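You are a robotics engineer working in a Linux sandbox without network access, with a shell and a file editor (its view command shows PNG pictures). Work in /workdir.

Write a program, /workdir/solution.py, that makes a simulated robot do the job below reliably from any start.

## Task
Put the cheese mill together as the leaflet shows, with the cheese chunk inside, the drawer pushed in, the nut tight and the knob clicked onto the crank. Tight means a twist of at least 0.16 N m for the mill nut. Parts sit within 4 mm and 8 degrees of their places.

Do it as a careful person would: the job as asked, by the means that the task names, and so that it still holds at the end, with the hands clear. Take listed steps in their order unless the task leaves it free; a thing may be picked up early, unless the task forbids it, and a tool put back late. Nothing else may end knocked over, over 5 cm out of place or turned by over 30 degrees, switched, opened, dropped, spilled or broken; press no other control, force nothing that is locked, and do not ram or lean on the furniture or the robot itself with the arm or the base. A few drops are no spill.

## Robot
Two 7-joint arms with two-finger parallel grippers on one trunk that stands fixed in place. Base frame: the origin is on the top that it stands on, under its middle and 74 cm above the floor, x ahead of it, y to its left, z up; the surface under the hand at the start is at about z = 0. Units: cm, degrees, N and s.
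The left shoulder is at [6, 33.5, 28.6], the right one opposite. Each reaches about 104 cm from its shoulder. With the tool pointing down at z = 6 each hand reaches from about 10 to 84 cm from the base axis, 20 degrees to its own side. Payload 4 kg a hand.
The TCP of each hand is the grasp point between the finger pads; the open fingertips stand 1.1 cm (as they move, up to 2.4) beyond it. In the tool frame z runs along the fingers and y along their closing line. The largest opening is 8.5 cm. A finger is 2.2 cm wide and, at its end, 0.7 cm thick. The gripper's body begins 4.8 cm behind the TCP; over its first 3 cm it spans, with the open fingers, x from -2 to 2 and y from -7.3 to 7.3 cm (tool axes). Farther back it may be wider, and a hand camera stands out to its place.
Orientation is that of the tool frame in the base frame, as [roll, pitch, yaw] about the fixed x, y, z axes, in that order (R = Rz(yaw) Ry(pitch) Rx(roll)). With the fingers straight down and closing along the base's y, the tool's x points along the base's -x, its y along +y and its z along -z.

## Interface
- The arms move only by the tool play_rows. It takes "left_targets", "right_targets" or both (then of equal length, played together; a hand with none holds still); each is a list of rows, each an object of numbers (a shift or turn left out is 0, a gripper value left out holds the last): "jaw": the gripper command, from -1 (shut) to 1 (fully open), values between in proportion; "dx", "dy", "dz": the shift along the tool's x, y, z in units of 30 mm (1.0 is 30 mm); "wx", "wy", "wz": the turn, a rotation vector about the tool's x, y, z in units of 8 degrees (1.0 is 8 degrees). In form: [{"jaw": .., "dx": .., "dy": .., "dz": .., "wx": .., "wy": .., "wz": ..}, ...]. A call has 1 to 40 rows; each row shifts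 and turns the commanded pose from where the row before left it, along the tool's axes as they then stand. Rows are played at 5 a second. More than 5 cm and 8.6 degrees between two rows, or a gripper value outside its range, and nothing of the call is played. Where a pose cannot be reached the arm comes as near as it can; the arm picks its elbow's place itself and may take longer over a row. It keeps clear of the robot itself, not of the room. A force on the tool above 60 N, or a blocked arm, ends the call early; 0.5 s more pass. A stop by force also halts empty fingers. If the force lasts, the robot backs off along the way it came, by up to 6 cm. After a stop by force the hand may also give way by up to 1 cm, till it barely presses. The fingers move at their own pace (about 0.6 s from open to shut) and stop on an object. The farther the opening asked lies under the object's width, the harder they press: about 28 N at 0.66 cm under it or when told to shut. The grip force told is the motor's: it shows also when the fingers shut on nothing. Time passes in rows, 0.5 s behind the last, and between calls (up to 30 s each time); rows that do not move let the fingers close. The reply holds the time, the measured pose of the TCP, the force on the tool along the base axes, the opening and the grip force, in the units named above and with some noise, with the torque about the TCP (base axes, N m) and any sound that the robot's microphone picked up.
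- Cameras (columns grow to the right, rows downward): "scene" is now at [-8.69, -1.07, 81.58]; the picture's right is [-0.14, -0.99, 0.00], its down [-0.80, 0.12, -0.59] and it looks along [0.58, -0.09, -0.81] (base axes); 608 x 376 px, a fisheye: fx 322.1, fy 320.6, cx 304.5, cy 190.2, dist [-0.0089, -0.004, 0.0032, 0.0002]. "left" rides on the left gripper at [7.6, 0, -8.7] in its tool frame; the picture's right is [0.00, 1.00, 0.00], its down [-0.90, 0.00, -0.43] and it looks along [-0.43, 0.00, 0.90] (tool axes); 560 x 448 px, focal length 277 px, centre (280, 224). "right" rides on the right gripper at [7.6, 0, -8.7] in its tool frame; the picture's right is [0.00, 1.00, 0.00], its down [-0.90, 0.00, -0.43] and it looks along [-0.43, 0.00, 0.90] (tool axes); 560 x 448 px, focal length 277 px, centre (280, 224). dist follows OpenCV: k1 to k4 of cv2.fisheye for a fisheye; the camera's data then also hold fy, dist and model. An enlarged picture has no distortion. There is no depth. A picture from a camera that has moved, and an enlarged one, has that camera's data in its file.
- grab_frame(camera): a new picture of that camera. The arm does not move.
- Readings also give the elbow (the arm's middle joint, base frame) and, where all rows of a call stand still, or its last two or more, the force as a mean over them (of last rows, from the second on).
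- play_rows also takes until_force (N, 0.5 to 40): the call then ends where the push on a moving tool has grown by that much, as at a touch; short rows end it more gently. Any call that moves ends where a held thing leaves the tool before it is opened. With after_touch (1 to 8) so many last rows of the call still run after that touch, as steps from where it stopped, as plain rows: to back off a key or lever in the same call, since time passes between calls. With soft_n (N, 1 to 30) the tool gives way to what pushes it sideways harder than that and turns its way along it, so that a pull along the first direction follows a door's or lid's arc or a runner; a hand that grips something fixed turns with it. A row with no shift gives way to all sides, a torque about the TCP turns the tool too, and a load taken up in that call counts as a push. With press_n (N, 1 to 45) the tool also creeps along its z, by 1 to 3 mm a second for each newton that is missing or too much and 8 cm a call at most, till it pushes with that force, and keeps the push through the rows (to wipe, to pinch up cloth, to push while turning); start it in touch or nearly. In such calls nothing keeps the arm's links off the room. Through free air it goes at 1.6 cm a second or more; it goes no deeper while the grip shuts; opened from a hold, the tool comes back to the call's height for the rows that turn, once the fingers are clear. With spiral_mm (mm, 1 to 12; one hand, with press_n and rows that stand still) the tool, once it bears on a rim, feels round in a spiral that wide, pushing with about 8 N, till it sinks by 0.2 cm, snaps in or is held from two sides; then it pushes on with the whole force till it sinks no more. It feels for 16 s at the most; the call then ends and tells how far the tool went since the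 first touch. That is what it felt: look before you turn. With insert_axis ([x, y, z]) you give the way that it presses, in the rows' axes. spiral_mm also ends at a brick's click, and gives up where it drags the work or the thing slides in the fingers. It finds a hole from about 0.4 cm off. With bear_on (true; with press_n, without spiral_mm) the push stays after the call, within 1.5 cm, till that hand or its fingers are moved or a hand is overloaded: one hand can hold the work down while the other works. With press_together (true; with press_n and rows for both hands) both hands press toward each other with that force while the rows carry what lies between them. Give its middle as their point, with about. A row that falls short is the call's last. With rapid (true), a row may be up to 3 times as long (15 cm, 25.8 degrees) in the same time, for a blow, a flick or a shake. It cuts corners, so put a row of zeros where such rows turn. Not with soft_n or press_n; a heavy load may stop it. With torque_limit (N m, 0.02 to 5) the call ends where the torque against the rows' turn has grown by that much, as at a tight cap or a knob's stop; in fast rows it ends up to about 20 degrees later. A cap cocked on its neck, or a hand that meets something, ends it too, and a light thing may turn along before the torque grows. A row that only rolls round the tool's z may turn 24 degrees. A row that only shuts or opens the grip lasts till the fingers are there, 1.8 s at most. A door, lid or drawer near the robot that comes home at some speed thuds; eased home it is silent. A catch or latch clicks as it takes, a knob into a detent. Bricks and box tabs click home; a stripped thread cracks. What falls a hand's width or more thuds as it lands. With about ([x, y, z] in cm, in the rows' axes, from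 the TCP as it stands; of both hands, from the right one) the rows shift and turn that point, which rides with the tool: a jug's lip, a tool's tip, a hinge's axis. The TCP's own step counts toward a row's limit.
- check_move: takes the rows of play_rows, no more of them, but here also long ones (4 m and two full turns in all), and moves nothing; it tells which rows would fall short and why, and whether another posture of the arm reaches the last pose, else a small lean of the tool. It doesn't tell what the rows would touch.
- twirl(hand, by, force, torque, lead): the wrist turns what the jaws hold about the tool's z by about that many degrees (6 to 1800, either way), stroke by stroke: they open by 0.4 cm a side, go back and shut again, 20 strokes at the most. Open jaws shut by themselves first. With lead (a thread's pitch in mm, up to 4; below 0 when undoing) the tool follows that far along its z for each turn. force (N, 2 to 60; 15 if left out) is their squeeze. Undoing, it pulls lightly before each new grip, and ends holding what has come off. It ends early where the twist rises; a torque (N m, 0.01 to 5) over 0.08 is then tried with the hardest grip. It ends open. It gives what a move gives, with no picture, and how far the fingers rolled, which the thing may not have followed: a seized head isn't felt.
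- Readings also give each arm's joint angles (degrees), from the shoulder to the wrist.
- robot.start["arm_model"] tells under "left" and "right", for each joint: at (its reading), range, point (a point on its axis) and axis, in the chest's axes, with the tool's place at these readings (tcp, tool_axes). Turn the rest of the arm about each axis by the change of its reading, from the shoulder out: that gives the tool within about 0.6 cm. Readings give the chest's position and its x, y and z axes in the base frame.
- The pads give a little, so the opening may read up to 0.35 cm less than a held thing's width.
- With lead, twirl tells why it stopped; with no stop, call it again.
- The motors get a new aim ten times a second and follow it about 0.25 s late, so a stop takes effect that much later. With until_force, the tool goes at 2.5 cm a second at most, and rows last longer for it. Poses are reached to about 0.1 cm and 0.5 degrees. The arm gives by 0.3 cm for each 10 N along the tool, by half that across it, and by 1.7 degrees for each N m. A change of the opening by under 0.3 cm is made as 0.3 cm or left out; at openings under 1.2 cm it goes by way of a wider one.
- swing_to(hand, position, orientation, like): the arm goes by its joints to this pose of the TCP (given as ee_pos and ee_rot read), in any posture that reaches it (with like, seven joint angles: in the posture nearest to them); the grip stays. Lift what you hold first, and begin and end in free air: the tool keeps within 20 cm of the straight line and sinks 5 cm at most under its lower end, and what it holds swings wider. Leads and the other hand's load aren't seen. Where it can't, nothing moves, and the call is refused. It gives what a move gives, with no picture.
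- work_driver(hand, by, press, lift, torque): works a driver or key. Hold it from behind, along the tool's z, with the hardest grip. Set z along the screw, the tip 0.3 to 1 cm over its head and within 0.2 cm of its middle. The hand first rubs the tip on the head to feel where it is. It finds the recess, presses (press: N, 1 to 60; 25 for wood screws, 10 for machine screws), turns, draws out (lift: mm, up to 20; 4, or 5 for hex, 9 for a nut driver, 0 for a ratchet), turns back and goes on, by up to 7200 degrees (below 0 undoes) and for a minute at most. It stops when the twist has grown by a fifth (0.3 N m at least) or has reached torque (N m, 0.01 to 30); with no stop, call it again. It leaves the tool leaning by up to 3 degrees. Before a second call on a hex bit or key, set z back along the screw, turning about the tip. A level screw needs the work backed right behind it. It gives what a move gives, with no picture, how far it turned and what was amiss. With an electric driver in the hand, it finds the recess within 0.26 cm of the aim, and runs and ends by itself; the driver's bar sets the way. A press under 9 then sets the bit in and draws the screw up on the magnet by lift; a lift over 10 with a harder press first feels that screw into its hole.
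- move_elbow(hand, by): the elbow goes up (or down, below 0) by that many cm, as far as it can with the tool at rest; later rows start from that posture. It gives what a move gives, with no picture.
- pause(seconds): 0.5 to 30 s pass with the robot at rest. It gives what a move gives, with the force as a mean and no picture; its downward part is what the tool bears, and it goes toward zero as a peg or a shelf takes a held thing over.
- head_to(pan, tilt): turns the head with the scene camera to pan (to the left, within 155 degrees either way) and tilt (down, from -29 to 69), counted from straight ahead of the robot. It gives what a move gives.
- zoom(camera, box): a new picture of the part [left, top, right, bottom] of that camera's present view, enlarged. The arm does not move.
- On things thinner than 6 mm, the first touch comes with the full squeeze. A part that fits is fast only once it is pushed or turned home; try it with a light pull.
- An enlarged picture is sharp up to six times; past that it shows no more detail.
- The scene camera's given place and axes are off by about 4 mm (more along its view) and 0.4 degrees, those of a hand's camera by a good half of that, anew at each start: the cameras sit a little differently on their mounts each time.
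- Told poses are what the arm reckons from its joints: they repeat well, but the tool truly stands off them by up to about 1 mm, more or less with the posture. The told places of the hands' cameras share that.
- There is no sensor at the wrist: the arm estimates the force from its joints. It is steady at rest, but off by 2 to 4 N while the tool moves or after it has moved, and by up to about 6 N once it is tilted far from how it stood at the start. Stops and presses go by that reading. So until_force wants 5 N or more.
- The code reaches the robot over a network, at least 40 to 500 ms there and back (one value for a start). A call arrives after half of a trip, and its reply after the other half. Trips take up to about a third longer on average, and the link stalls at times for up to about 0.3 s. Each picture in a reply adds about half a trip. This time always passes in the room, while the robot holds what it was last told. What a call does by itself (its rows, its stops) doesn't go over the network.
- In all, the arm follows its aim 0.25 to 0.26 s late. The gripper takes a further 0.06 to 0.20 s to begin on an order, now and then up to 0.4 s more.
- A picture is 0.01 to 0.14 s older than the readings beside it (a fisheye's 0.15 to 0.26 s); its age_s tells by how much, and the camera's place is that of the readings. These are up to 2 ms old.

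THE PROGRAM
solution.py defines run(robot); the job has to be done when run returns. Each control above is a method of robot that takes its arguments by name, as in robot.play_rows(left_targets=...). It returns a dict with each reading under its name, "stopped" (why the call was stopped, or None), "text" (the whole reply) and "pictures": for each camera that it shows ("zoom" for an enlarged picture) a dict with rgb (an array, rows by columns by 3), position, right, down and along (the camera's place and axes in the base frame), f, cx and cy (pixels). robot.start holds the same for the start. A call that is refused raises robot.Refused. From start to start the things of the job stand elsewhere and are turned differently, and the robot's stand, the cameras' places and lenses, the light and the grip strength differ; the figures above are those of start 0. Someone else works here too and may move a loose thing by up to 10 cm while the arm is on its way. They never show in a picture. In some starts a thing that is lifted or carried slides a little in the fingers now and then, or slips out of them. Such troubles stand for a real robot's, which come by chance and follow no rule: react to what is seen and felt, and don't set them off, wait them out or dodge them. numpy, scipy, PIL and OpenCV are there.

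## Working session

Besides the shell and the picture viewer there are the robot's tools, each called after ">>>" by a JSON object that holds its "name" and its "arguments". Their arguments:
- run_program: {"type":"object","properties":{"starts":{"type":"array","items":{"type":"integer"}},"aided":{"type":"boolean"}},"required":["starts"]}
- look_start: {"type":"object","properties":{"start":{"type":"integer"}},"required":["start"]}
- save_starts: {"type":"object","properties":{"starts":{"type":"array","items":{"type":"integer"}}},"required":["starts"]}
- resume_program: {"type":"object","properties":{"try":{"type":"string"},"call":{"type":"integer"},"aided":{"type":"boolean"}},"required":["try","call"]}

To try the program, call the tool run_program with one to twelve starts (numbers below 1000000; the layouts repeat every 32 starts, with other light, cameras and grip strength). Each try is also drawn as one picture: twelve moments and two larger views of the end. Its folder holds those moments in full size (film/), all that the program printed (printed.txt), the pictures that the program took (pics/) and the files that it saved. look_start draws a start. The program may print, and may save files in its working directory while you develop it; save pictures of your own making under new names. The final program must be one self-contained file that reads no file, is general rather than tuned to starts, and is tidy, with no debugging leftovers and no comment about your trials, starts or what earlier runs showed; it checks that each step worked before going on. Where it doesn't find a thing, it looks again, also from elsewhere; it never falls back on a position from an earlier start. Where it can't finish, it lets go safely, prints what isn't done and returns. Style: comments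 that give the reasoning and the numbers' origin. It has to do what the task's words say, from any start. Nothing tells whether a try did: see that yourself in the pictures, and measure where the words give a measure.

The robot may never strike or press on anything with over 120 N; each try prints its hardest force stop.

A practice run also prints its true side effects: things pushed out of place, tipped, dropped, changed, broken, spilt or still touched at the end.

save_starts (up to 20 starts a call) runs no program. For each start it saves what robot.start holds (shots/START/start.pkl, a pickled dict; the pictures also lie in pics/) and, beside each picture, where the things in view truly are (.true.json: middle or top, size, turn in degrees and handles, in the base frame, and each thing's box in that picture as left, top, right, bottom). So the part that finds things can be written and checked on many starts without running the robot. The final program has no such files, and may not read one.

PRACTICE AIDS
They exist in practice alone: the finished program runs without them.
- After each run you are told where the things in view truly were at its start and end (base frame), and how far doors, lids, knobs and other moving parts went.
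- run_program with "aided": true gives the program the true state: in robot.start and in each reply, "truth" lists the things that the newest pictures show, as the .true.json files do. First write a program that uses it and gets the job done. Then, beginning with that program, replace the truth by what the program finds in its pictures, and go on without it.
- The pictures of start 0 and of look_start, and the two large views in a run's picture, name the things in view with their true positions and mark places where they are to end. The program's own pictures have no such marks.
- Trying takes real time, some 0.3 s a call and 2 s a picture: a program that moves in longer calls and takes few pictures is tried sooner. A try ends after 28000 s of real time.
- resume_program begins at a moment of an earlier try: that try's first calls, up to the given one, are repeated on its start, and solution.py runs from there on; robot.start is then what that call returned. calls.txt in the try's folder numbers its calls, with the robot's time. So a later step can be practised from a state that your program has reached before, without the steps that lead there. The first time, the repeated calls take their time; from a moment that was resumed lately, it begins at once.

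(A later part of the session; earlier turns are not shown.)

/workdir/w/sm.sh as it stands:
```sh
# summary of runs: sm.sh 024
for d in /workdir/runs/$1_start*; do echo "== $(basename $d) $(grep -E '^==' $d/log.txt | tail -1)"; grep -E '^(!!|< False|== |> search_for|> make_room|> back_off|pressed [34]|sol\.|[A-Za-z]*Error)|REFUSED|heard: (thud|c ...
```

>>> {"name": "run_program", "arguments": {"starts": [64,65,66,68,73,75], "aided": true}}

```text
start 64: the program ran to its end; ended at 990 s after 475 calls; force stops 0; side effects: none; picture: runs/039_start64/film.png
truly, at the start (base frame, cm): mill drawer middle [22.8, 34.5, 1.7], turned 159.0 degrees; grating disc middle [15.8, 8.4, 0.8], turned -26.0 degrees; cheese chunk middle [45.3, 22.1, 1.7], turned -104.0 degrees; mill barrel middle [32.5, 17.4, 3.5], turned -119.0 degrees; press plate middle [31.2, -24.2, 3.3], turned -63.0 degrees; mill lid middle [20.1, -21.1, 1.3], turned 32.0 degrees; mill crank middle [6.8, -15.0, 0.9], turned -84.0 degrees; crank knob middle [36.5, -15.2, 1.3], turned -46.0 degrees; mill nut middle [34.0, -33.6, 0.7], turned 7.0 degrees; leaflet middle [56.8, -5.8, 13.3], turned -98.0 degrees
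truly, at the end (base frame, cm): mill drawer middle [31.5, -0.1, 2.7], turned -90.0 degrees; grating disc middle [33.0, 0.0, 6.6], turned -40.0 degrees; cheese chunk middle [33.1, -2.0, 7.7], turned -89.0 degrees; mill barrel middle [33.0, 0.1, 9.5], turned -118.0 degrees; press plate middle [33.0, 0.0, 12.7], turned -91.0 degrees; mill lid middle [33.0, 0.1, 13.7], turned -13.0 degrees; mill crank middle [33.0, -3.4, 15.9], turned -92.0 degrees; crank knob middle [32.9, -7.3, 17.0], turned 34.0 degrees; mill nut middle [33.0, 0.0, 16.8], turned 35.0 degrees
Trying again: the drawer slipped out of the fingers.
Trying again: the drawer slipped out of the fingers.
Trying again: the disc slipped out of the fingers.
Trying again: the disc slipped out of the fingers.

start 65: the program ran to its end; ended at 718 s after 342 calls; force stops 0; side effects: none; picture: runs/039_start65/film.png
truly, at the start (base frame, cm): mill drawer middle [14.1, -0.1, 1.7], turned 116.0 degrees; grating disc middle [28.3, 21.4, 0.8], turned 7.0 degrees; cheese chunk middle [9.6, 16.5, 1.7], turned 40.0 degrees; mill barrel middle [41.6, 17.5, 3.5], turned 94.0 degrees; press plate middle [43.2, 2.7, 3.3], turned -141.0 degrees; mill lid middle [42.1, -14.2, 1.3], turned -55.0 degrees; mill crank middle [27.7, -29.1, 0.9], turned 4.0 degrees; crank knob middle [31.4, -19.4, 1.3], turned 56.0 degrees; mill nut middle [24.3, -18.8, 0.7], turned -58.0 degrees; leaflet middle [61.0, 3.9, 13.3], turned -91.0 degrees
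truly, at the end (base frame, cm): mill drawer middle [31.5, 5.0, 2.7], turned -90.0 degrees; grating disc middle [33.0, 5.0, 6.6], turned -20.0 degrees; cheese chunk middle [33.0, 3.0, 7.7], turned -90.0 degrees; mill barrel middle [32.9, 5.0, 9.5], turned 109.0 degrees; press plate middle [33.1, 5.0, 12.7], turned -151.0 degrees; mill lid middle [33.0, 5.1, 13.7], turned -40.0 degrees; mill crank middle [33.0, 1.7, 15.9], turned -91.0 degrees; crank knob middle [32.9, -2.3, 17.0], turned -165.0 degrees; mill nut middle [33.0, 5.0, 16.8], turned -28.0 degrees

start 66: the program ran to its end; ended at 870 s after 423 calls; force stops 0; side effects: none; picture: runs/039_start66/film.png
truly, at the start (base frame, cm): mill drawer middle [24.3, 38.6, 1.7], turned 79.0 degrees; grating disc middle [39.9, 22.6, 0.8], turned 171.0 degrees; cheese chunk middle [43.3, 34.7, 1.7], turned 122.0 degrees; mill barrel middle [25.1, -12.1, 3.5], turned -16.0 degrees; press plate middle [41.3, 11.5, 3.3], turned 74.0 degrees; mill lid middle [54.2, -24.7, 1.3], turned -34.0 degrees; mill crank middle [14.9, -23.8, 0.9], turned 148.0 degrees; crank knob middle [34.6, -23.7, 1.3], turned -32.0 degrees; mill nut middle [17.9, 13.0, 0.7], turned -91.0 degrees; leaflet middle [58.8, 8.4, 13.3], turned -91.0 degrees
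truly, at the end (base frame, cm): mill drawer middle [31.5, -0.1, 2.7], turned -90.0 degrees; grating disc middle [33.0, 0.1, 6.6], turned -167.0 degrees; cheese chunk middle [32.9, -2.1, 7.7], turned -93.0 degrees; mill barrel middle [33.0, 0.0, 9.5], turned -1.0 degrees; press plate middle [33.1, 0.0, 12.7], turned 34.0 degrees; mill lid middle [33.0, 0.0, 13.7], turned 11.0 degrees; mill crank middle [33.1, -3.3, 15.9], turned -90.0 degrees; crank knob middle [33.1, -7.3, 17.0], turned 46.0 degrees; mill nut middle [33.0, 0.0, 16.8], turned -121.0 degrees
Trying again: the disc slipped out of the fingers.

start 68: the program ran to its end; ended at 828 s after 395 calls; force stops 0; side effects: none; picture: runs/039_start68/film.png
truly, at the start (base frame, cm): mill drawer middle [49.1, 19.5, 1.7], turned 78.0 degrees; grating disc middle [35.0, 26.9, 0.8], turned 98.0 degrees; cheese chunk middle [23.8, 1.2, 1.7], turned 97.0 degrees; mill barrel middle [40.2, 7.5, 3.5], turned 23.0 degrees; press plate middle [39.2, -27.7, 3.3], turned -122.0 degrees; mill lid middle [32.0, -50.0, 1.3], turned -142.0 degrees; mill crank middle [21.5, -38.3, 0.9], turned -140.0 degrees; crank knob middle [19.9, -11.6, 1.3], turned 164.0 degrees; mill nut middle [30.9, -24.0, 0.7], turned -168.0 degrees; leaflet middle [59.9, -8.2, 13.3], turned -92.0 degrees
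truly, at the end (base frame, cm): mill drawer middle [31.5, -10.0, 2.7], turned -90.0 degrees; grating disc middle [33.0, -10.0, 6.6], turned 97.0 degrees; cheese chunk middle [33.0, -12.0, 7.7], turned -90.0 degrees; mill barrel middle [33.0, -9.9, 9.5], turned 52.0 degrees; press plate middle [33.0, -10.0, 12.7], turned -89.0 degrees; mill lid middle [33.0, -9.9, 13.7], turned -97.0 degrees; mill crank middle [33.1, -13.2, 15.9], turned -89.0 degrees; crank knob middle [33.2, -17.2, 16.9], turned -18.0 degrees; mill nut middle [33.0, -10.0, 16.8], turned -153.0 degrees

start 73: the program ran to its end; ended at 1004 s after 420 calls; force stops 1, the hardest at 70 N; side effects: none; picture: runs/039_start73/film.png
truly, at the start (base frame, cm): mill drawer middle [49.0, 16.2, 1.7], turned 90.0 degrees; grating disc middle [64.5, 16.8, 0.8], turned -27.0 degrees; cheese chunk middle [81.6, 2.1, 1.7], turned 116.0 degrees; mill barrel middle [90.8, 0.5, 3.5], turned 103.0 degrees; press plate middle [42.9, -15.6, 3.3], turned -11.0 degrees; mill lid middle [68.3, -13.9, 1.3], turned -13.0 degrees; mill crank middle [28.1, 11.5, 0.9], turned -3.0 degrees; crank knob middle [41.6, 24.9, 1.3], turned -2.0 degrees; mill nut middle [38.2, 2.0, 0.7], turned -41.0 degrees; leaflet middle [60.0, -30.9, 13.3], turned 180.0 degrees
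truly, at the end (base frame, cm): mill drawer middle [59.9, -1.5, 2.7], turned -180.0 degrees; grating disc middle [60.0, -3.0, 6.6], turned -58.0 degrees; cheese chunk middle [57.9, -3.0, 7.7], turned 179.0 degrees; mill barrel middle [60.0, -3.0, 9.5], turned 133.0 degrees; press plate middle [60.0, -3.0, 12.7], turned 0.0 degrees; mill lid middle [60.0, -3.0, 13.7], turned 2.0 degrees; mill crank middle [56.6, -2.9, 15.9], turned 179.0 degrees; crank knob middle [52.7, -2.9, 17.0], turned 120.0 degrees; mill nut middle [60.0, -3.0, 16.8], turned -54.0 degrees
Trying again: the left arm stopped 2.2 cm short: stopped in row 4 (left hand): the force on the tool passed its limit at 70 N (the readings are from after the stop); the commanded pose is now the measured one.

start 75: the program ran to its end; ended at 917 s after 386 calls; force stops 0; side effects: none; picture: runs/039_start75/film.png
truly, at the start (base frame, cm): mill drawer middle [74.9, -10.5, 1.7], turned 115.0 degrees; grating disc middle [83.5, 17.3, 0.8], turned 102.0 degrees; cheese chunk middle [54.3, -14.6, 1.7], turned 31.0 degrees; mill barrel middle [89.3, 1.3, 3.5], turned -15.0 degrees; press plate middle [44.4, 1.9, 3.3], turned 38.0 degrees; mill lid middle [47.8, 15.0, 1.3], turned -111.0 degrees; mill crank middle [35.1, 14.2, 0.9], turned -81.0 degrees; crank knob middle [41.2, -7.7, 1.3], turned -152.0 degrees; mill nut middle [65.6, 11.7, 0.7], turned -117.0 degrees; leaflet middle [59.6, -30.4, 13.3], turned 179.0 degrees
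truly, at the end (base frame, cm): grating disc middle [60.0, -2.9, 6.6], turned 69.0 degrees; cheese chunk middle [58.0, -3.1, 7.7], turned -180.0 degrees; mill barrel middle [60.1, -3.0, 9.5], turned 1.0 degrees; press plate middle [60.0, -3.0, 12.7], turned 0.0 degrees; mill lid middle [60.1, -3.0, 13.7], turned -156.0 degrees; mill crank middle [56.6, -3.0, 15.9], turned 180.0 degrees; crank knob middle [52.7, -3.0, 17.0], turned -123.0 degrees; mill nut middle [60.0, -3.0, 16.8], turned -133.0 degrees
```

```bash
cd /workdir; sh w/sm.sh 039
```

```text
== 039_start64 == end at call 474 cpu 137 mem 264 196
[drawer]#62 heard: thud;!! take : the drawer slipped out of the fingers;> back_off right;> search_for drawer ;!! take : the drawer slipped out of the fingers;> back_off right;> search_for drawer ;[disc]!! take : the disc slipped out of the fingers;> back_off right;> search_for disc ;!! take : the disc slipped out of the fingers;> back_off right;> search_for disc ;[cheese][barrel][plate][lid][crank][nut][knob]> search_for knob;> back_off left;> back_off right;[end]> back_off left;> back_off right;
== 039_start65 == end at call 341 cpu 50 mem 264 195
[drawer][disc][cheese]< False;> back_off right;[barrel][plate][lid][crank][nut][knob]> back_off left;[end]> back_off left;> back_off right;
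== 039_start66 == end at call 422 cpu 59 mem 264 186
[drawer][disc]!! take : the disc slipped out of the fingers;> back_off right;> search_for disc ;[cheese][barrel][plate][lid][crank][nut][knob]> back_off right;[end]> back_off left;> back_off right;
== 039_start68 == end at call 394 cpu 74 mem 264 193
[drawer][disc][cheese][barrel][plate][lid][crank][nut][knob]> search_for knob;> back_off right;[end]> back_off left;> back_off right;
== 039_start73 == end at call 419 cpu 75 mem 255 196
[drawer]< False;> back_off left;!! insert : the left arm stopped 2.2 cm short: stopped in row 4 (left hand): the force on ;> back_off left;< False;> search_for drawer;> back_off left;[disc][cheese][barrel][plate][lid][crank][nut][knob]> back_off left;[end]> back_off left;> back_off right;
== 039_start75 == end at call 385 cpu 53 mem 255 217
[drawer]> back_off right;[disc][cheese][barrel][plate][lid][crank][nut][knob]> back_off left;[end]> back_off left;> back_off right;
```

```bash
cd /workdir; awk '/== drawer/{f=1} f&&/push_drawer/{exit} f' runs/039_start73/log.txt | grep -v 'watch [a-ce-z]' | sed -e 's/.insert_axis.*}//' | cut -c1-190 | head -70
```

```text
== drawer at call 29 cpu 22 mem 255 177
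> fit drawer
> take disc left w1.6 tilt 10 slant 0 seat False
#30 t98 l jaw-0.32  [37.22 26.33 68.70] [-172.3 -54.4 -12.2] F[-0 3 2] o2.93 
#31 t102 r swing_to  [68.49 -12.57 58.77] [-101.1 -43.2 -88.6] F[-2 2 2] o8.53 q[26 13 -13 89 -86 -45 35] 
#32 t105 r swing_to  [62.96 -20.20 82.93] [-68.2 -57.7 -96.7] F[-1 6 4] o8.53 q[1 -4 -11 82 -54 0 23] 
#33 t110 r swing_to  [37.19 -26.31 68.70] [172.5 -54.3 12.2] F[-0 4 2] o8.53 q[-4 -25 -11 75 -1 75 0] 
#34 t114 l swing_to  [64.87 16.25 16.86] [179.8 -9.9 -14.5] F[-0 1 2] o2.93 q[16 40 0 74 -0 55 -1] 
   fit13 watch disc sup 0.94 seen 1.00 [64.49 16.79 -0.00] [-0.0 0.0 0.7] moved [-0.67 0.62 -0.00] 0.0deg err[-0.01 -0.01 -0.00]
   fit14 inspect disc sup 0.94 seen 1.00 [64.47 16.81 -0.10] [0.0 0.0 0.7] moved [-0.02 0.02 -0.10] 0.0deg err[-0.03 0.01 -0.10]
#37 t116 l 1r  [64.23 16.81 16.89] [179.8 -10.0 -14.4] F[0 0 -0] o2.93 
#38 t118 l 6r  [64.19 16.92 4.90] [179.8 -9.9 -14.4] F[-1 0 0] o2.93 
   fit15 inspect disc sup 0.98 seen 0.91 [64.47 16.81 -0.15] [0.0 0.0 0.7] moved [0.00 0.00 -0.05] 0.0deg err[-0.03 0.01 -0.15]
#40 t119 l 1r  [64.33 16.92 4.60] [179.8 -10.0 -14.4] F[-1 1 1] o2.93 
#41 t121 l 5r {'until_force': 9} [64.21 16.88 2.74] [179.8 -9.9 -14.4] F[-2 1 2] o2.93 
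#42 t122 l jaw-1.00  [64.26 16.86 2.85] [179.8 -10.0 -14.4] F[-1 0 5] o1.55 
#43 t124 l 3r  [64.13 16.85 4.88] [179.8 -9.9 -14.5] F[-2 0 -0] o1.55 
#44 t126 l 6r  [64.28 16.91 16.81] [179.8 -9.9 -14.4] F[-0 1 0] o1.55 
> set_down left 
#45 t128 l swing_to  [75.79 18.84 17.02] [179.9 -10.2 -14.9] F[-1 0 -0] o1.55 q[11 56 -0 44 -1 71 4] 
   fit16 see_load disc sup 0.98 seen 0.69 [76.06 18.76 14.01] [0.2 0.0 1.3] moved [0.05 -0.02 -0.02] 1.1deg err[-0.04 0.06 -0.19]
#47 t131 l 7r  [75.66 18.81 4.58] [179.9 -10.3 -15.0] F[1 0 0] o1.55 
   fit17 see_load disc sup 0.99 seen 0.70 [75.96 18.74 1.57] [0.2 -0.0 1.1] moved [0.03 0.01 0.01] 1.0deg err[-0.04 0.03 -0.13]
#49 t134 l 7r {'until_force': 7} [75.68 18.73 3.24] [179.9 -10.2 -14.9] F[-0 0 1] o1.55 
#50 t136 l 4r  [75.68 18.84 2.91] [179.9 -10.2 -14.9] F[-0 0 1] o1.55 
#51 t137 l jaw-0.32  [75.69 18.85 2.94] [179.5 -10.4 -14.9] F[-0 1 1] o2.95 
#52 t139 l 6r  [75.18 18.98 6.08] [179.5 -10.4 -14.9] F[1 1 -1] o2.95 
#53 t141 l 6r  [75.63 18.77 16.97] [179.5 -10.3 -14.9] F[-1 -0 -0] o2.95 
> take drawer left w5.8 tilt 20 slant 0 seat True
#54 t143 l jaw0.67  [75.64 18.80 16.95] [179.5 -10.3 -14.9] F[0 0 0] o7.08 
#55 t151 l swing_to  [48.86 15.59 16.47] [179.9 -19.9 -179.7] F[1 -2 -0] o7.08 q[9 43 -17 74 4 82 155] 
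   fit18 watch drawer sup 0.81 seen 1.00 [47.88 16.21 0.01] [0.0 -0.0 0.3] moved [-0.48 0.63 0.01] 0.1deg err[-0.10 0.01 -0.01]
   fit21 inspect drawer sup 0.74 seen 1.00 [47.95 16.21 -0.03] [0.0 -0.0 -179.7] moved [0.06 0.00 -0.05] 180.0deg err[-2.07 0.01 -0.05]
< False
> back_off left
> take drawer left w5.8 tilt 0 slant 0 seat True
#58 t155 l jaw0.67  [48.86 15.60 16.47] [179.9 -19.9 -179.7] F[1 -2 -0] o7.08 
#59 t157 l swing_to  [47.74 16.17 16.49] [179.9 0.0 -179.6] F[-0 0 -1] o7.08 q[11 29 -16 98 9 55 149] 
   fit22 watch drawer sup 0.78 seen 1.00 [47.94 16.23 -0.02] [0.0 -0.0 0.2] moved [-0.01 0.02 0.01] 180.0deg err[-0.04 0.03 -0.04]
   fit23 watch disc sup 0.97 seen 0.65 [75.96 18.78 0.00] [0.0 -0.0 -0.0] moved [-0.01 0.04 0.00] 0.0deg err[-0.04 0.08 0.00]
   fit26 inspect drawer sup 0.68 seen 1.00 [47.98 16.23 -0.04] [-0.0 -0.0 -179.8] moved [0.03 -0.00 -0.02] 180.0deg err[-2.04 0.02 -0.06]
#62 t161 l 1r  [47.75 16.28 16.45] [179.9 0.0 -179.6] F[0 -0 0] o7.08 
#63 t163 l 5r  [47.79 16.21 6.91] [179.8 -0.1 -179.6] F[-1 0 0] o7.08 
   fit27 inspect drawer sup 0.60 seen 1.00 [47.98 16.33 -0.16] [-0.0 -0.0 -179.8] moved [0.00 0.10 -0.12] 0.0deg err[-2.04 0.13 -0.18]
#65 t165 l 1r  [47.81 16.35 5.94] [179.9 0.0 -179.6] F[-0 -0 0] o7.08 
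#66 t167 l 9r {'until_force': 9} [47.82 16.35 2.34] [179.8 -0.1 -179.6] F[-1 -0 1] o7.08 
#67 t169 l jaw-1.00  [47.84 16.36 2.39] [179.8 0.0 -179.6] F[-0 -0 1] o5.8 
#68 t171 l 5r  [47.71 16.30 6.80] [179.9 0.0 -179.6] F[-1 -1 -2] o5.8 
#69 t173 l 5r  [47.83 16.37 16.41] [179.8 0.0 -179.6] F[-0 -1 -1] o5.8 
> insert left
#70 t187 l swing_to  [60.03 6.68 17.57] [179.9 0.1 89.9] F[0 1 1] o5.8 q[23 46 -5 62 4 72 -118] 
#71 t189 l 7r  [60.09 6.84 5.23] [-180.0 0.0 90.0] F[-2 2 0] o5.8 
   fit28 see_seat mill sup 0.83 seen 0.04 [60.02 -2.90 -0.03] [0.0 -0.1 89.8] moved [-0.01 0.16 -0.02] 0.0deg
   fit29 see_load drawer sup 0.59 seen 0.85 [60.08 6.40 2.72] [0.2 23.9 90.2] moved [-0.01 -0.30 0.04] 23.9deg err[-0.02 1.81 -0.96]
#74 t193 l 6r  [60.64 6.55 5.22] [178.6 -20.5 90.4] F[-6 26 16] o5.8 
#75 t194 l 4r  [60.53 7.26 5.11] [179.5 -24.8 90.9] F[-1 -3 -1] o5.8 stops so far: 1, the hardest at 70 N | stopped in row 4 (left hand): the force on the tool passed its limit at 70 N (the 
!! Trouble in insert : the left arm stopped 2.2 cm short: stopped in row 4 (left hand): the force on the tool passed its limit at 70 N (the readings are from after the stop); the commanded p
> back_off left
#76 t196 l 5r {'until_force': 14} [60.65 7.27 7.71] [179.3 -25.1 91.0] F[-1 -1 -2] o5.8 stops so far: 1, the hardest at 70 N
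#77 t198 l 5r {'until_force': 14} [60.60 7.24 10.19] [179.4 -25.2 91.0] F[-1 -2 -1] o5.8 stops so far: 1, the hardest at 70 N
#78 t200 l 5r {'until_force': 14} [60.53 7.23 12.73] [179.3 -25.7 91.0] F[-1 -3 -1] o5.8 stops so far: 1, the hardest at 70 N
#79 t202 l 5r {'until_force': 14} [60.54 7.21 15.15] [179.3 -26.2 91.0] F[1 -4 -1] o5.8 stops so far: 1, the hardest at 70 N
> set_down left 
#80 t204 l swing_to  [60.16 22.35 16.58] [179.8 -24.0 89.7] F[0 -2 -0] o5.8 q[31 46 16 69 12 74 -113] stops so far: 1, the hardest at 70 N
   fit30 see_load drawer sup 0.39 seen 0.86 [60.16 22.69 14.38] [-0.1 17.7 89.6] moved [-0.00 -0.28 0.28] 17.8deg err[-0.03 1.97 -0.33]
#82 t207 l 7r  [60.10 22.27 3.91] [179.9 -24.1 89.7] F[-1 -3 -0] o5.8 stops so far: 1, the hardest at 70 N
   fit31 see_load drawer sup 0.42 seen 0.97 [60.10 22.68 1.70] [-0.2 21.8 89.5] moved [0.00 -0.22 0.26] 22.0deg err[0.01 2.05 -0.52]
#84 t210 l 6r {'until_force': 7} [60.17 22.26 3.51] [-180.0 -24.2 89.8] F[-1 -2 -0] o5.8 stops so far: 1, the hardest at 70 N | stopped in row 6 (left hand): the force on the tool changed by
#85 t211 l jaw0.67  [60.09 22.33 3.52] [-180.0 -23.7 89.8] F[-1 -2 -0] o7.13 stops so far: 1, the hardest at 70 N
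#86 t213 l 4r  [60.13 21.10 5.26] [-180.0 -23.7 89.8] F[0 -2 0] o7.13 stops so far: 1, the hardest at 70 N
```

```bash
cd /workdir; wc -l w/src/*.py
```

```text
   110 w/src/a_head.py
   224 w/src/b_shapes.py
   186 w/src/c_view.py
   212 w/src/d_find.py
   138 w/src/e_arm.py
   311 w/src/f_plan.py
   160 w/src/g_hand.py
   336 w/src/h_survey.py
   573 w/src/i_job.py
  2250 total
```

```bash
cd /workdir; cat w/src/h_survey.py
```

```text
# ------------------------------------------------------------------- keeping track of things

# Parts of the head's fisheye picture (608 x 376) that, enlarged, cover the table before it.
HEAD_BOXES = ([70, 60, 370, 360], [240, 60, 540, 360], [190, 30, 420, 260])
SURE = 0.5      # a fit counts when this share of its outline lies on edges: twice as much as by chance


def is_sure(name, fit):
    """Of the glass barrel's outline, a quarter is too faint to show."""
    return fit.support > SURE * (0.75 if name == 'barrel' else 1)


def bears_out(name, fit, T):
    """A fit that only finds a part where it is believed to be needs less."""
    return is_sure(name, fit) or (fit.support > 0.7 * SURE and gap_between(fit.pose, T)[0] < 0.3)


def turns_of(name, T, roughly):
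    """The turns worth trying when a part is fitted again; from afar its two ends may be mixed up."""
    period = period_of(name, T)
    if period == 60 and roughly:
        return range(-24, 25, 8)
    return (0,) if not period else (0, -8, 8, 180, 172, 188) if roughly else (0, -8, 8)


def fit_lying(view, name, T, reach, others, roughly=False):
    """Fit a part that lies within `reach` of T. On its side, a round part rocks by some degrees,
    and the knob may have tipped from its head onto its neck."""
    starts, loose = [T], {}
    if 45 < lean(T) < 160:
        starts += [settled(name, T, R) for R in RESTS[name] if roughly and 10 < abs(lean(R) - lean(T)) < 30]
        loose = dict(height=0.08, tip=4)
    best = likeliest(locate([view], SHAPES[name], U, reach, turns_of(name, U, roughly), others, **loose)
                     for U in starts)
    best.pose = spun_like(name, best.pose, T)
    return best


def homes(name, seat):
    """The poses of a part in its seat. Until the nut holds it, the crank may tip over the edge of the lid's boss."""
    sags = (0, 7, 14, 21) if name == 'crank' else (0,)
    return [seat @ pose((2.4, 0, 0), pitch=sag) @ pose((-2.4, 0, 0)) for sag in sags]


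def is_home(name, T, seat):
    """Whether a part that is seen at T is in its seat: the task's 4 mm and 8 degrees, and the error
    of a fit. No seat lines the cheese up, so there the error counts against it."""
    gaps = [gap_between(spun_like(name, T, home), home) for home in homes(name, seat)]
    return any(length < 0.5 and angle < (7 if name == 'cheese' else 10) for length, angle in gaps)


def is_apart(point, parts):
    """Whether a point is too far from all these (name, pose) to be one of them."""
    return all(np.linalg.norm((point - middle_of(name, T))[:2]) > 2.5 for name, T in parts)


def claim(candidates, taken):
    """Give each name its best candidate, the surest first, so that no spot is given twice."""
    chosen = {}
    for _, name, T in candidates:
        if name not in chosen and is_apart(middle_of(name, T), {**taken, **chosen}.items()):
            chosen[name] = T
    return chosen


class Workplace:
    """The two hands and the head, with what they know of the table."""

    def __init__(self, robot):
        self.robot, self.scene = robot, Scene()
        chest = np.eye(4)
        chest[:3] = np.c_[np.transpose(robot.start['chest axes']), robot.start['chest position']]
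        self.hands = [Hand(robot, side, chest) for side in ('left', 'right')]
        for hand in self.hands:
            self.scene.poses[f'{hand.side} foot'] = pose((*hand.arm.points[0, :2], 0))
        self.planner = Planner(self.scene, self.hands)

    def travel(self, hand, q):
        """Bring a hand to a posture, with the other one folded away."""
        self.park(self.planner.other(hand))
        if not self.follow_route(hand, q):
            hand.refused.append(hand.arm.pose_at(q))
            raise Barred(f'there is no free way for the {hand.side} arm')

    def park(self, hand):
        """Fold an arm away; as long as no free way is found, it goes back the way it came."""
        while not self.follow_route(hand, PARKED):
            if not hand.trail:
                raise Barred(f'there is no free way back for the {hand.side} arm')
            hand.swing(hand.trail.pop())
        hand.trail.clear()

    def follow_route(self, hand, q):
        """Swing to a posture; if the robot bars the shortest route, try some less like it."""
        if np.abs(hand.q - q).max() < 3:
            return True
        for skipped in (0, 2, 9):
            routes = self.planner.routes(hand, hand.q, q, hand.balls(), beside=self.planner.other(hand).q)
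            route = next(itertools.islice(routes, skipped, None), None)
            if route is None:
                break
            with contextlib.suppress(Barred):
                for posture in route:
                    start = hand.q
                    hand.swing(posture)
                    hand.trail.append(start)
                return True
        return False

    def head_views(self, pan, tilt):
        for hand in self.hands:
            self.park(hand)
        self.robot.head_to(pan=pan, tilt=tilt)
        return [self.head_zoom(box) for box in HEAD_BOXES]

    def head_zoom(self, box):
        arms = [link for hand in self.hands for link in hand.arm.links(hand.q)]
        fixtures = [(self.scene.shapes[n], self.scene.poses[n]) for n in ('post', 'left foot', 'right foot')]
        return View(self.robot.zoom(camera='scene', box=box)['pictures']['zoom'], blockers=arms + fixtures)

    def find_furniture(self, views):
        """Find the table, the mill, the leaflet and the wall behind it."""
        scene = self.scene
        scene.table = Table(views)
        finders = [Finder(view, scene.table) for view in views]
        for name in ('mill', 'leaflet'):
            shape = scene.shapes[name]
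            found = [f for finder in finders for f in finder.find(name, shape, [(pose(), 360)], 3)]
            if name == 'leaflet':
                # It is put up to be read from the mill's side.
                found = [f for f in found if apply(inv(f[1]), scene.poses['mill'][:3, 3])[0] > 0]
            if not found:
                raise Trouble(f'the {name} is not in view')
            T = max(found, key=lambda f: f[0])[1]
            view = max(views, key=lambda v: v.inside(v.project(apply(T, shape.points))).mean() + v.f / 1e4)
            # The mill looks much the same from its four sides.
            turns, reach = ((0, 90, 180, 270), 1) if name == 'mill' else ((0,), 4)
            fits = [locate([view], shape, T @ pose(yaw=turn), reach, (0, -3, 3)) for turn in turns]
            scene.poses[name] = max(fits, key=lambda f: f.support).pose
        scene.shapes['wall'], scene.poses['wall'] = scene.table.wall_behind(scene.poses['leaflet'])

    def candidates(self, views, names, least):
        """(score, name, pose) for what looks at `least` so much like the named parts, the best first."""
        scene, found = self.scene, []
        finders = [Finder(view, scene.table, scene.things(but=('head', 'wall', *names))) for view in views]
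        for name, finder in itertools.product(names, finders):
            # The parts are laid out upright, but for the knob, which lies on its side; only a fall changes that.
            rests = (rests_like(name, scene.poses[name])[:1] if name in scene.poses else
                     RESTS[name] if name in scene.handled else [RESTS[name][name == 'knob']])
            found += [(score, name, T) for score, T in
                      finder.find(name, SHAPES[name], [(R, period_of(name, R)) for R in rests]) if score > least]
        return sorted(found, key=lambda c: -c[0])

    def spot(self, views, names):
        """Note where the named parts are, as far as the views show them."""
        if names:
            taken = {name: self.scene.poses[name] for name in self.scene.loose() if name not in names}
            self.scene.poses.update(claim(self.candidates(views, names, 0.35), taken))

    def watch(self, hand):
        """Check the loose parts that the hand's camera shows well; any of them may have been moved."""
        view, doubtful = hand.look(), self.missing()
        for name in self.scene.loose():
            shape, T = SHAPES[name], self.scene.poses[name]
            others = self.scene.things(but=(name, 'head'))
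            shown = len(seen_edges(view, shape, T, others)) / len(shape.edges(T, view.eye))
            if shown > 0.6 and np.linalg.norm(T[:3, 3] - view.eye) < 45:
                fit = fit_lying(view, name, T, 2, others, roughly=True)
                if bears_out(name, fit, T):
                    self.scene.poses[name] = fit.pose
                else:
                    doubtful.append(name)
        self.spot([view], doubtful)

    def face(self, point, distance, tilts, headings=range(0, 360, 30), unlike=()):
        """Bring the camera of whichever hand gets there best to face a point, from 22 degrees or
        more off the views that it is to be `unlike`; gives that hand or None."""
        paths, costs = [], []
        for (rank, tilt), heading in itertools.product(enumerate(tilts), headings):
            T = tool((0, 0, 0), heading, tilt)
            if all((T @ CAMERA)[:3, 2] @ unit(point - view.eye) < np.cos(np.radians(22)) for view in unlike):
                paths.append(moved(T, point - apply(T @ CAMERA, (0, 0, distance)))[None])
                costs.append(rank / 2)
        for _ in range(3):
            choice = self.planner.reach(paths, WIDEST, self.hands, costs)
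            if choice is None:
                break
            hand, _, posture = choice
            hand.jaw(WIDEST)
            with contextlib.suppress(Barred):
                self.travel(hand, posture)
                return hand
        return None

    def sights(self, point, radius, hand=None):
        """Up to three close pictures of a point, each from a new side; with a hand, the first from where that is."""
        views = []
        for _ in range(3):
            hand = (hand or self.face(point, 27, (0, 20, 35, 50), unlike=views)
                    or self.face(point, 40, (20, 45, 65, 80), unlike=views))
            if hand is None:
                return
            views.append(hand.look(point, radius))
            yield views[-1]
            hand = None

    def identify(self, name, point):
        """Look closely at a point from two sides, to tell whether the part is there and how it lies."""
        scene = self.scene
        views = list(itertools.islice(self.sights(point, SHAPES[name].radius + 3), 2))
        fit = views and fit_fallen(views, name, point, scene.table, scene.things(but=['head']))
        if fit and is_sure(name, fit):
            scene.poses[name] = fit.pose
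        return name in scene.poses

    def outlooks(self, near):
        """Views of the table: of the place where a part was last, then from the head, then from
        the hands over all those stretches that the arms' feet or tall things may hide."""
        scene = self.scene
        hand = self.face(near * [1, 1, 0], 40, (25, 45, 65))
        if hand:
            yield [hand.look()]
        yield self.head_views(0, 58)
        grid = itertools.product(*(np.linspace(18 - h, h - 18, int(np.ceil(h / 17))) for h in scene.table.half))
        spots = apply(scene.table.pose, [(x, y, 0) for x, y in grid])
        for spot in sorted(spots, key=lambda p: np.linalg.norm(p - near)):
            hand = self.face(spot, 40, (25, 45, 65))
            if hand:
                yield [hand.look()]

    def search_for(self, name, last=None):
        """Find a part that has fallen, has been moved or has not been seen yet; False if it is nowhere."""
        scene, tried = self.scene, []
        near = scene.poses.pop(name, scene.poses['mill'] if last is None else last)[:3, 3]
        # What slips over the mill may hang on the spindle.
        if name in scene.handled and np.linalg.norm((near - scene.seat(name)[:3, 3])[:2]) < 6:
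            T = self.see_at_mill(name)
            if T is not None:
                scene.poses[name] = T
                return True
        for views in self.outlooks(near):
            self.spot(views, [other for other in self.missing() if other != name])
            # A part that leans on something fits none of its rests well, so weak leads are followed, too.
            for _, _, T in self.candidates(views, [name], 0.2)[:4]:
                point = middle_of(name, T)
                if is_apart(point, tried + [(other, scene.poses[other]) for other in scene.loose()]):
                    tried.append((name, T))
                    if self.identify(name, point):
                        return True
        return False

    def measure_leaflet(self):
        """Parts may lie close under the leaflet, so a hand's camera measures it more finely."""
        scene, T = self.scene, self.scene.poses['leaflet']
        hand = self.face(apply(T, (-4, 0, 8)), 42, (60, 45, 75), bearing(-T[:, 0]) + np.arange(-45, 46, 15))
        if hand:
            fit = locate([hand.look()], LEAFLET, T, 3, (0, -3, 3), scene.things(but=('leaflet', 'head')), level=3)
            if fit.support > SURE:
                scene.poses['leaflet'], scene.margins['leaflet'] = fit.pose, 1

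    def missing(self):
        return [name for name in ORDER if name not in self.scene.poses]

    def survey(self):
        # The hands start low over the table; no thing on it is over 27 cm high.
        for hand in self.hands:
            hand.go(raised(hand.pose, max(40 - hand.pose[2, 3], 0)))
        views = self.head_views(0, 58)
        self.find_furniture(views)
        self.spot(views, ORDER)
        for hand in self.hands:
            self.calibrate(hand)
        self.measure_leaflet()

    def calibrate(self, hand):
        """Measure the mill, and the error of the hand's camera, from three sides."""
        above = self.scene.poses['mill'][:3, 3] + [0, 0, SPINDLE_TOP + 7]
        paths = [np.array([tool(above, heading + roll) for roll in (-90, -45, 0, 45, 90, 45, 0)])
                 for heading in range(0, 360, 30)]
        choice = self.planner.reach(paths, WIDEST, [hand])
        if choice is None:
            raise Trouble(f'the {hand.side} hand cannot look at the mill')
        _, path, q = choice
        hand.jaw(WIDEST)
        self.travel(hand, q)
        hand.mount, tools, fits = np.eye(4), [], []
        for T in path[:5:2]:
            hand.go(T)
            mill, others = self.scene.poses['mill'], self.scene.things(but=('mill', 'head'))
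            view = hand.look(apply(mill, (1, 0, 5)), 11)
            fit = locate([view], MILL, mill, 1.5, (0, -2, 2), others, height=0.3, tip=0.5)
            if fit.support < SURE:
                raise Trouble('the mill is not where the head saw it')
            tools.append(hand.pose)
            fits.append(fit)
        hand.mount, self.scene.poses['mill'] = mount_error(tools, fits)

    def inspect(self, hand, name, reach, roughly=False):
        """Fit a part in an enlarged picture, within `reach` of where it is believed to be."""
        T = self.scene.poses[name]
        view = hand.look(middle_of(name, T), SHAPES[name].radius + reach + 0.3)
        return fit_lying(view, name, T, reach, self.scene.things(but=(name, 'head')), roughly)

    def see_at_mill(self, name, hand=None):
        """Look for a part in and round its seat, from more sides as long as there is doubt; gives
        its pose or None. One picture does not tell a part's height, so it is only enough
        when it is taken by the hand that has just felt the part into its seat."""
        shape, seat, views, fit = SHAPES[name], self.scene.seat(name), [], None
        others = self.scene.things(but=(name, 'head'))
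        # An empty seat has edges much like those of its part, so sight alone has to be surer.
        sure = SURE if hand else SURE + 0.2
        for view in self.sights(middle_of(name, seat), shape.radius + (1.2 if hand else 3), hand):
            views.append(view)
            starts = homes(name, seat)
            if len(views) > 1:
                turns = range(0, PERIOD.get(name, 1), 10)
                for rise in (0, 0.8, 1.6):
                    starts += search(view, shape, raised(seat, rise), 2, turns, others)
            fits = [refine(views, shape, U, looseness(U, level=0.3, height=0.3, tip=3), 0.3, others) for U in starts]
            fit = likeliest(fits)
            if fit.support > sure and (is_home(name, fit.pose, seat) if hand else len(views) > 1):
                break
        return fit.pose if fit and fit.support > sure else None

    def see_crank(self):
        """Under the nut the crank can only turn: the angle from its place in the leaflet, or None."""
        shape, seat, others = SHAPES['crank'], self.scene.seat('crank'), self.scene.things(but=('crank', 'head'))
        for view in self.sights(seat[:3, 3], PIN_AT + 2):
            starts = search(view, shape, seat, 0.3, range(-180, 180, 3), others, frame=seat)
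            fit = likeliest(refine([view], shape, U, looseness(U, level=0.15, height=0.1, tip=1), 0.3, others)
                            for U in starts)
            if fit.support > SURE + 0.1 and fit.seen > 0.6:
                return bearing((inv(seat) @ fit.pose)[:, 0])
        return None
```

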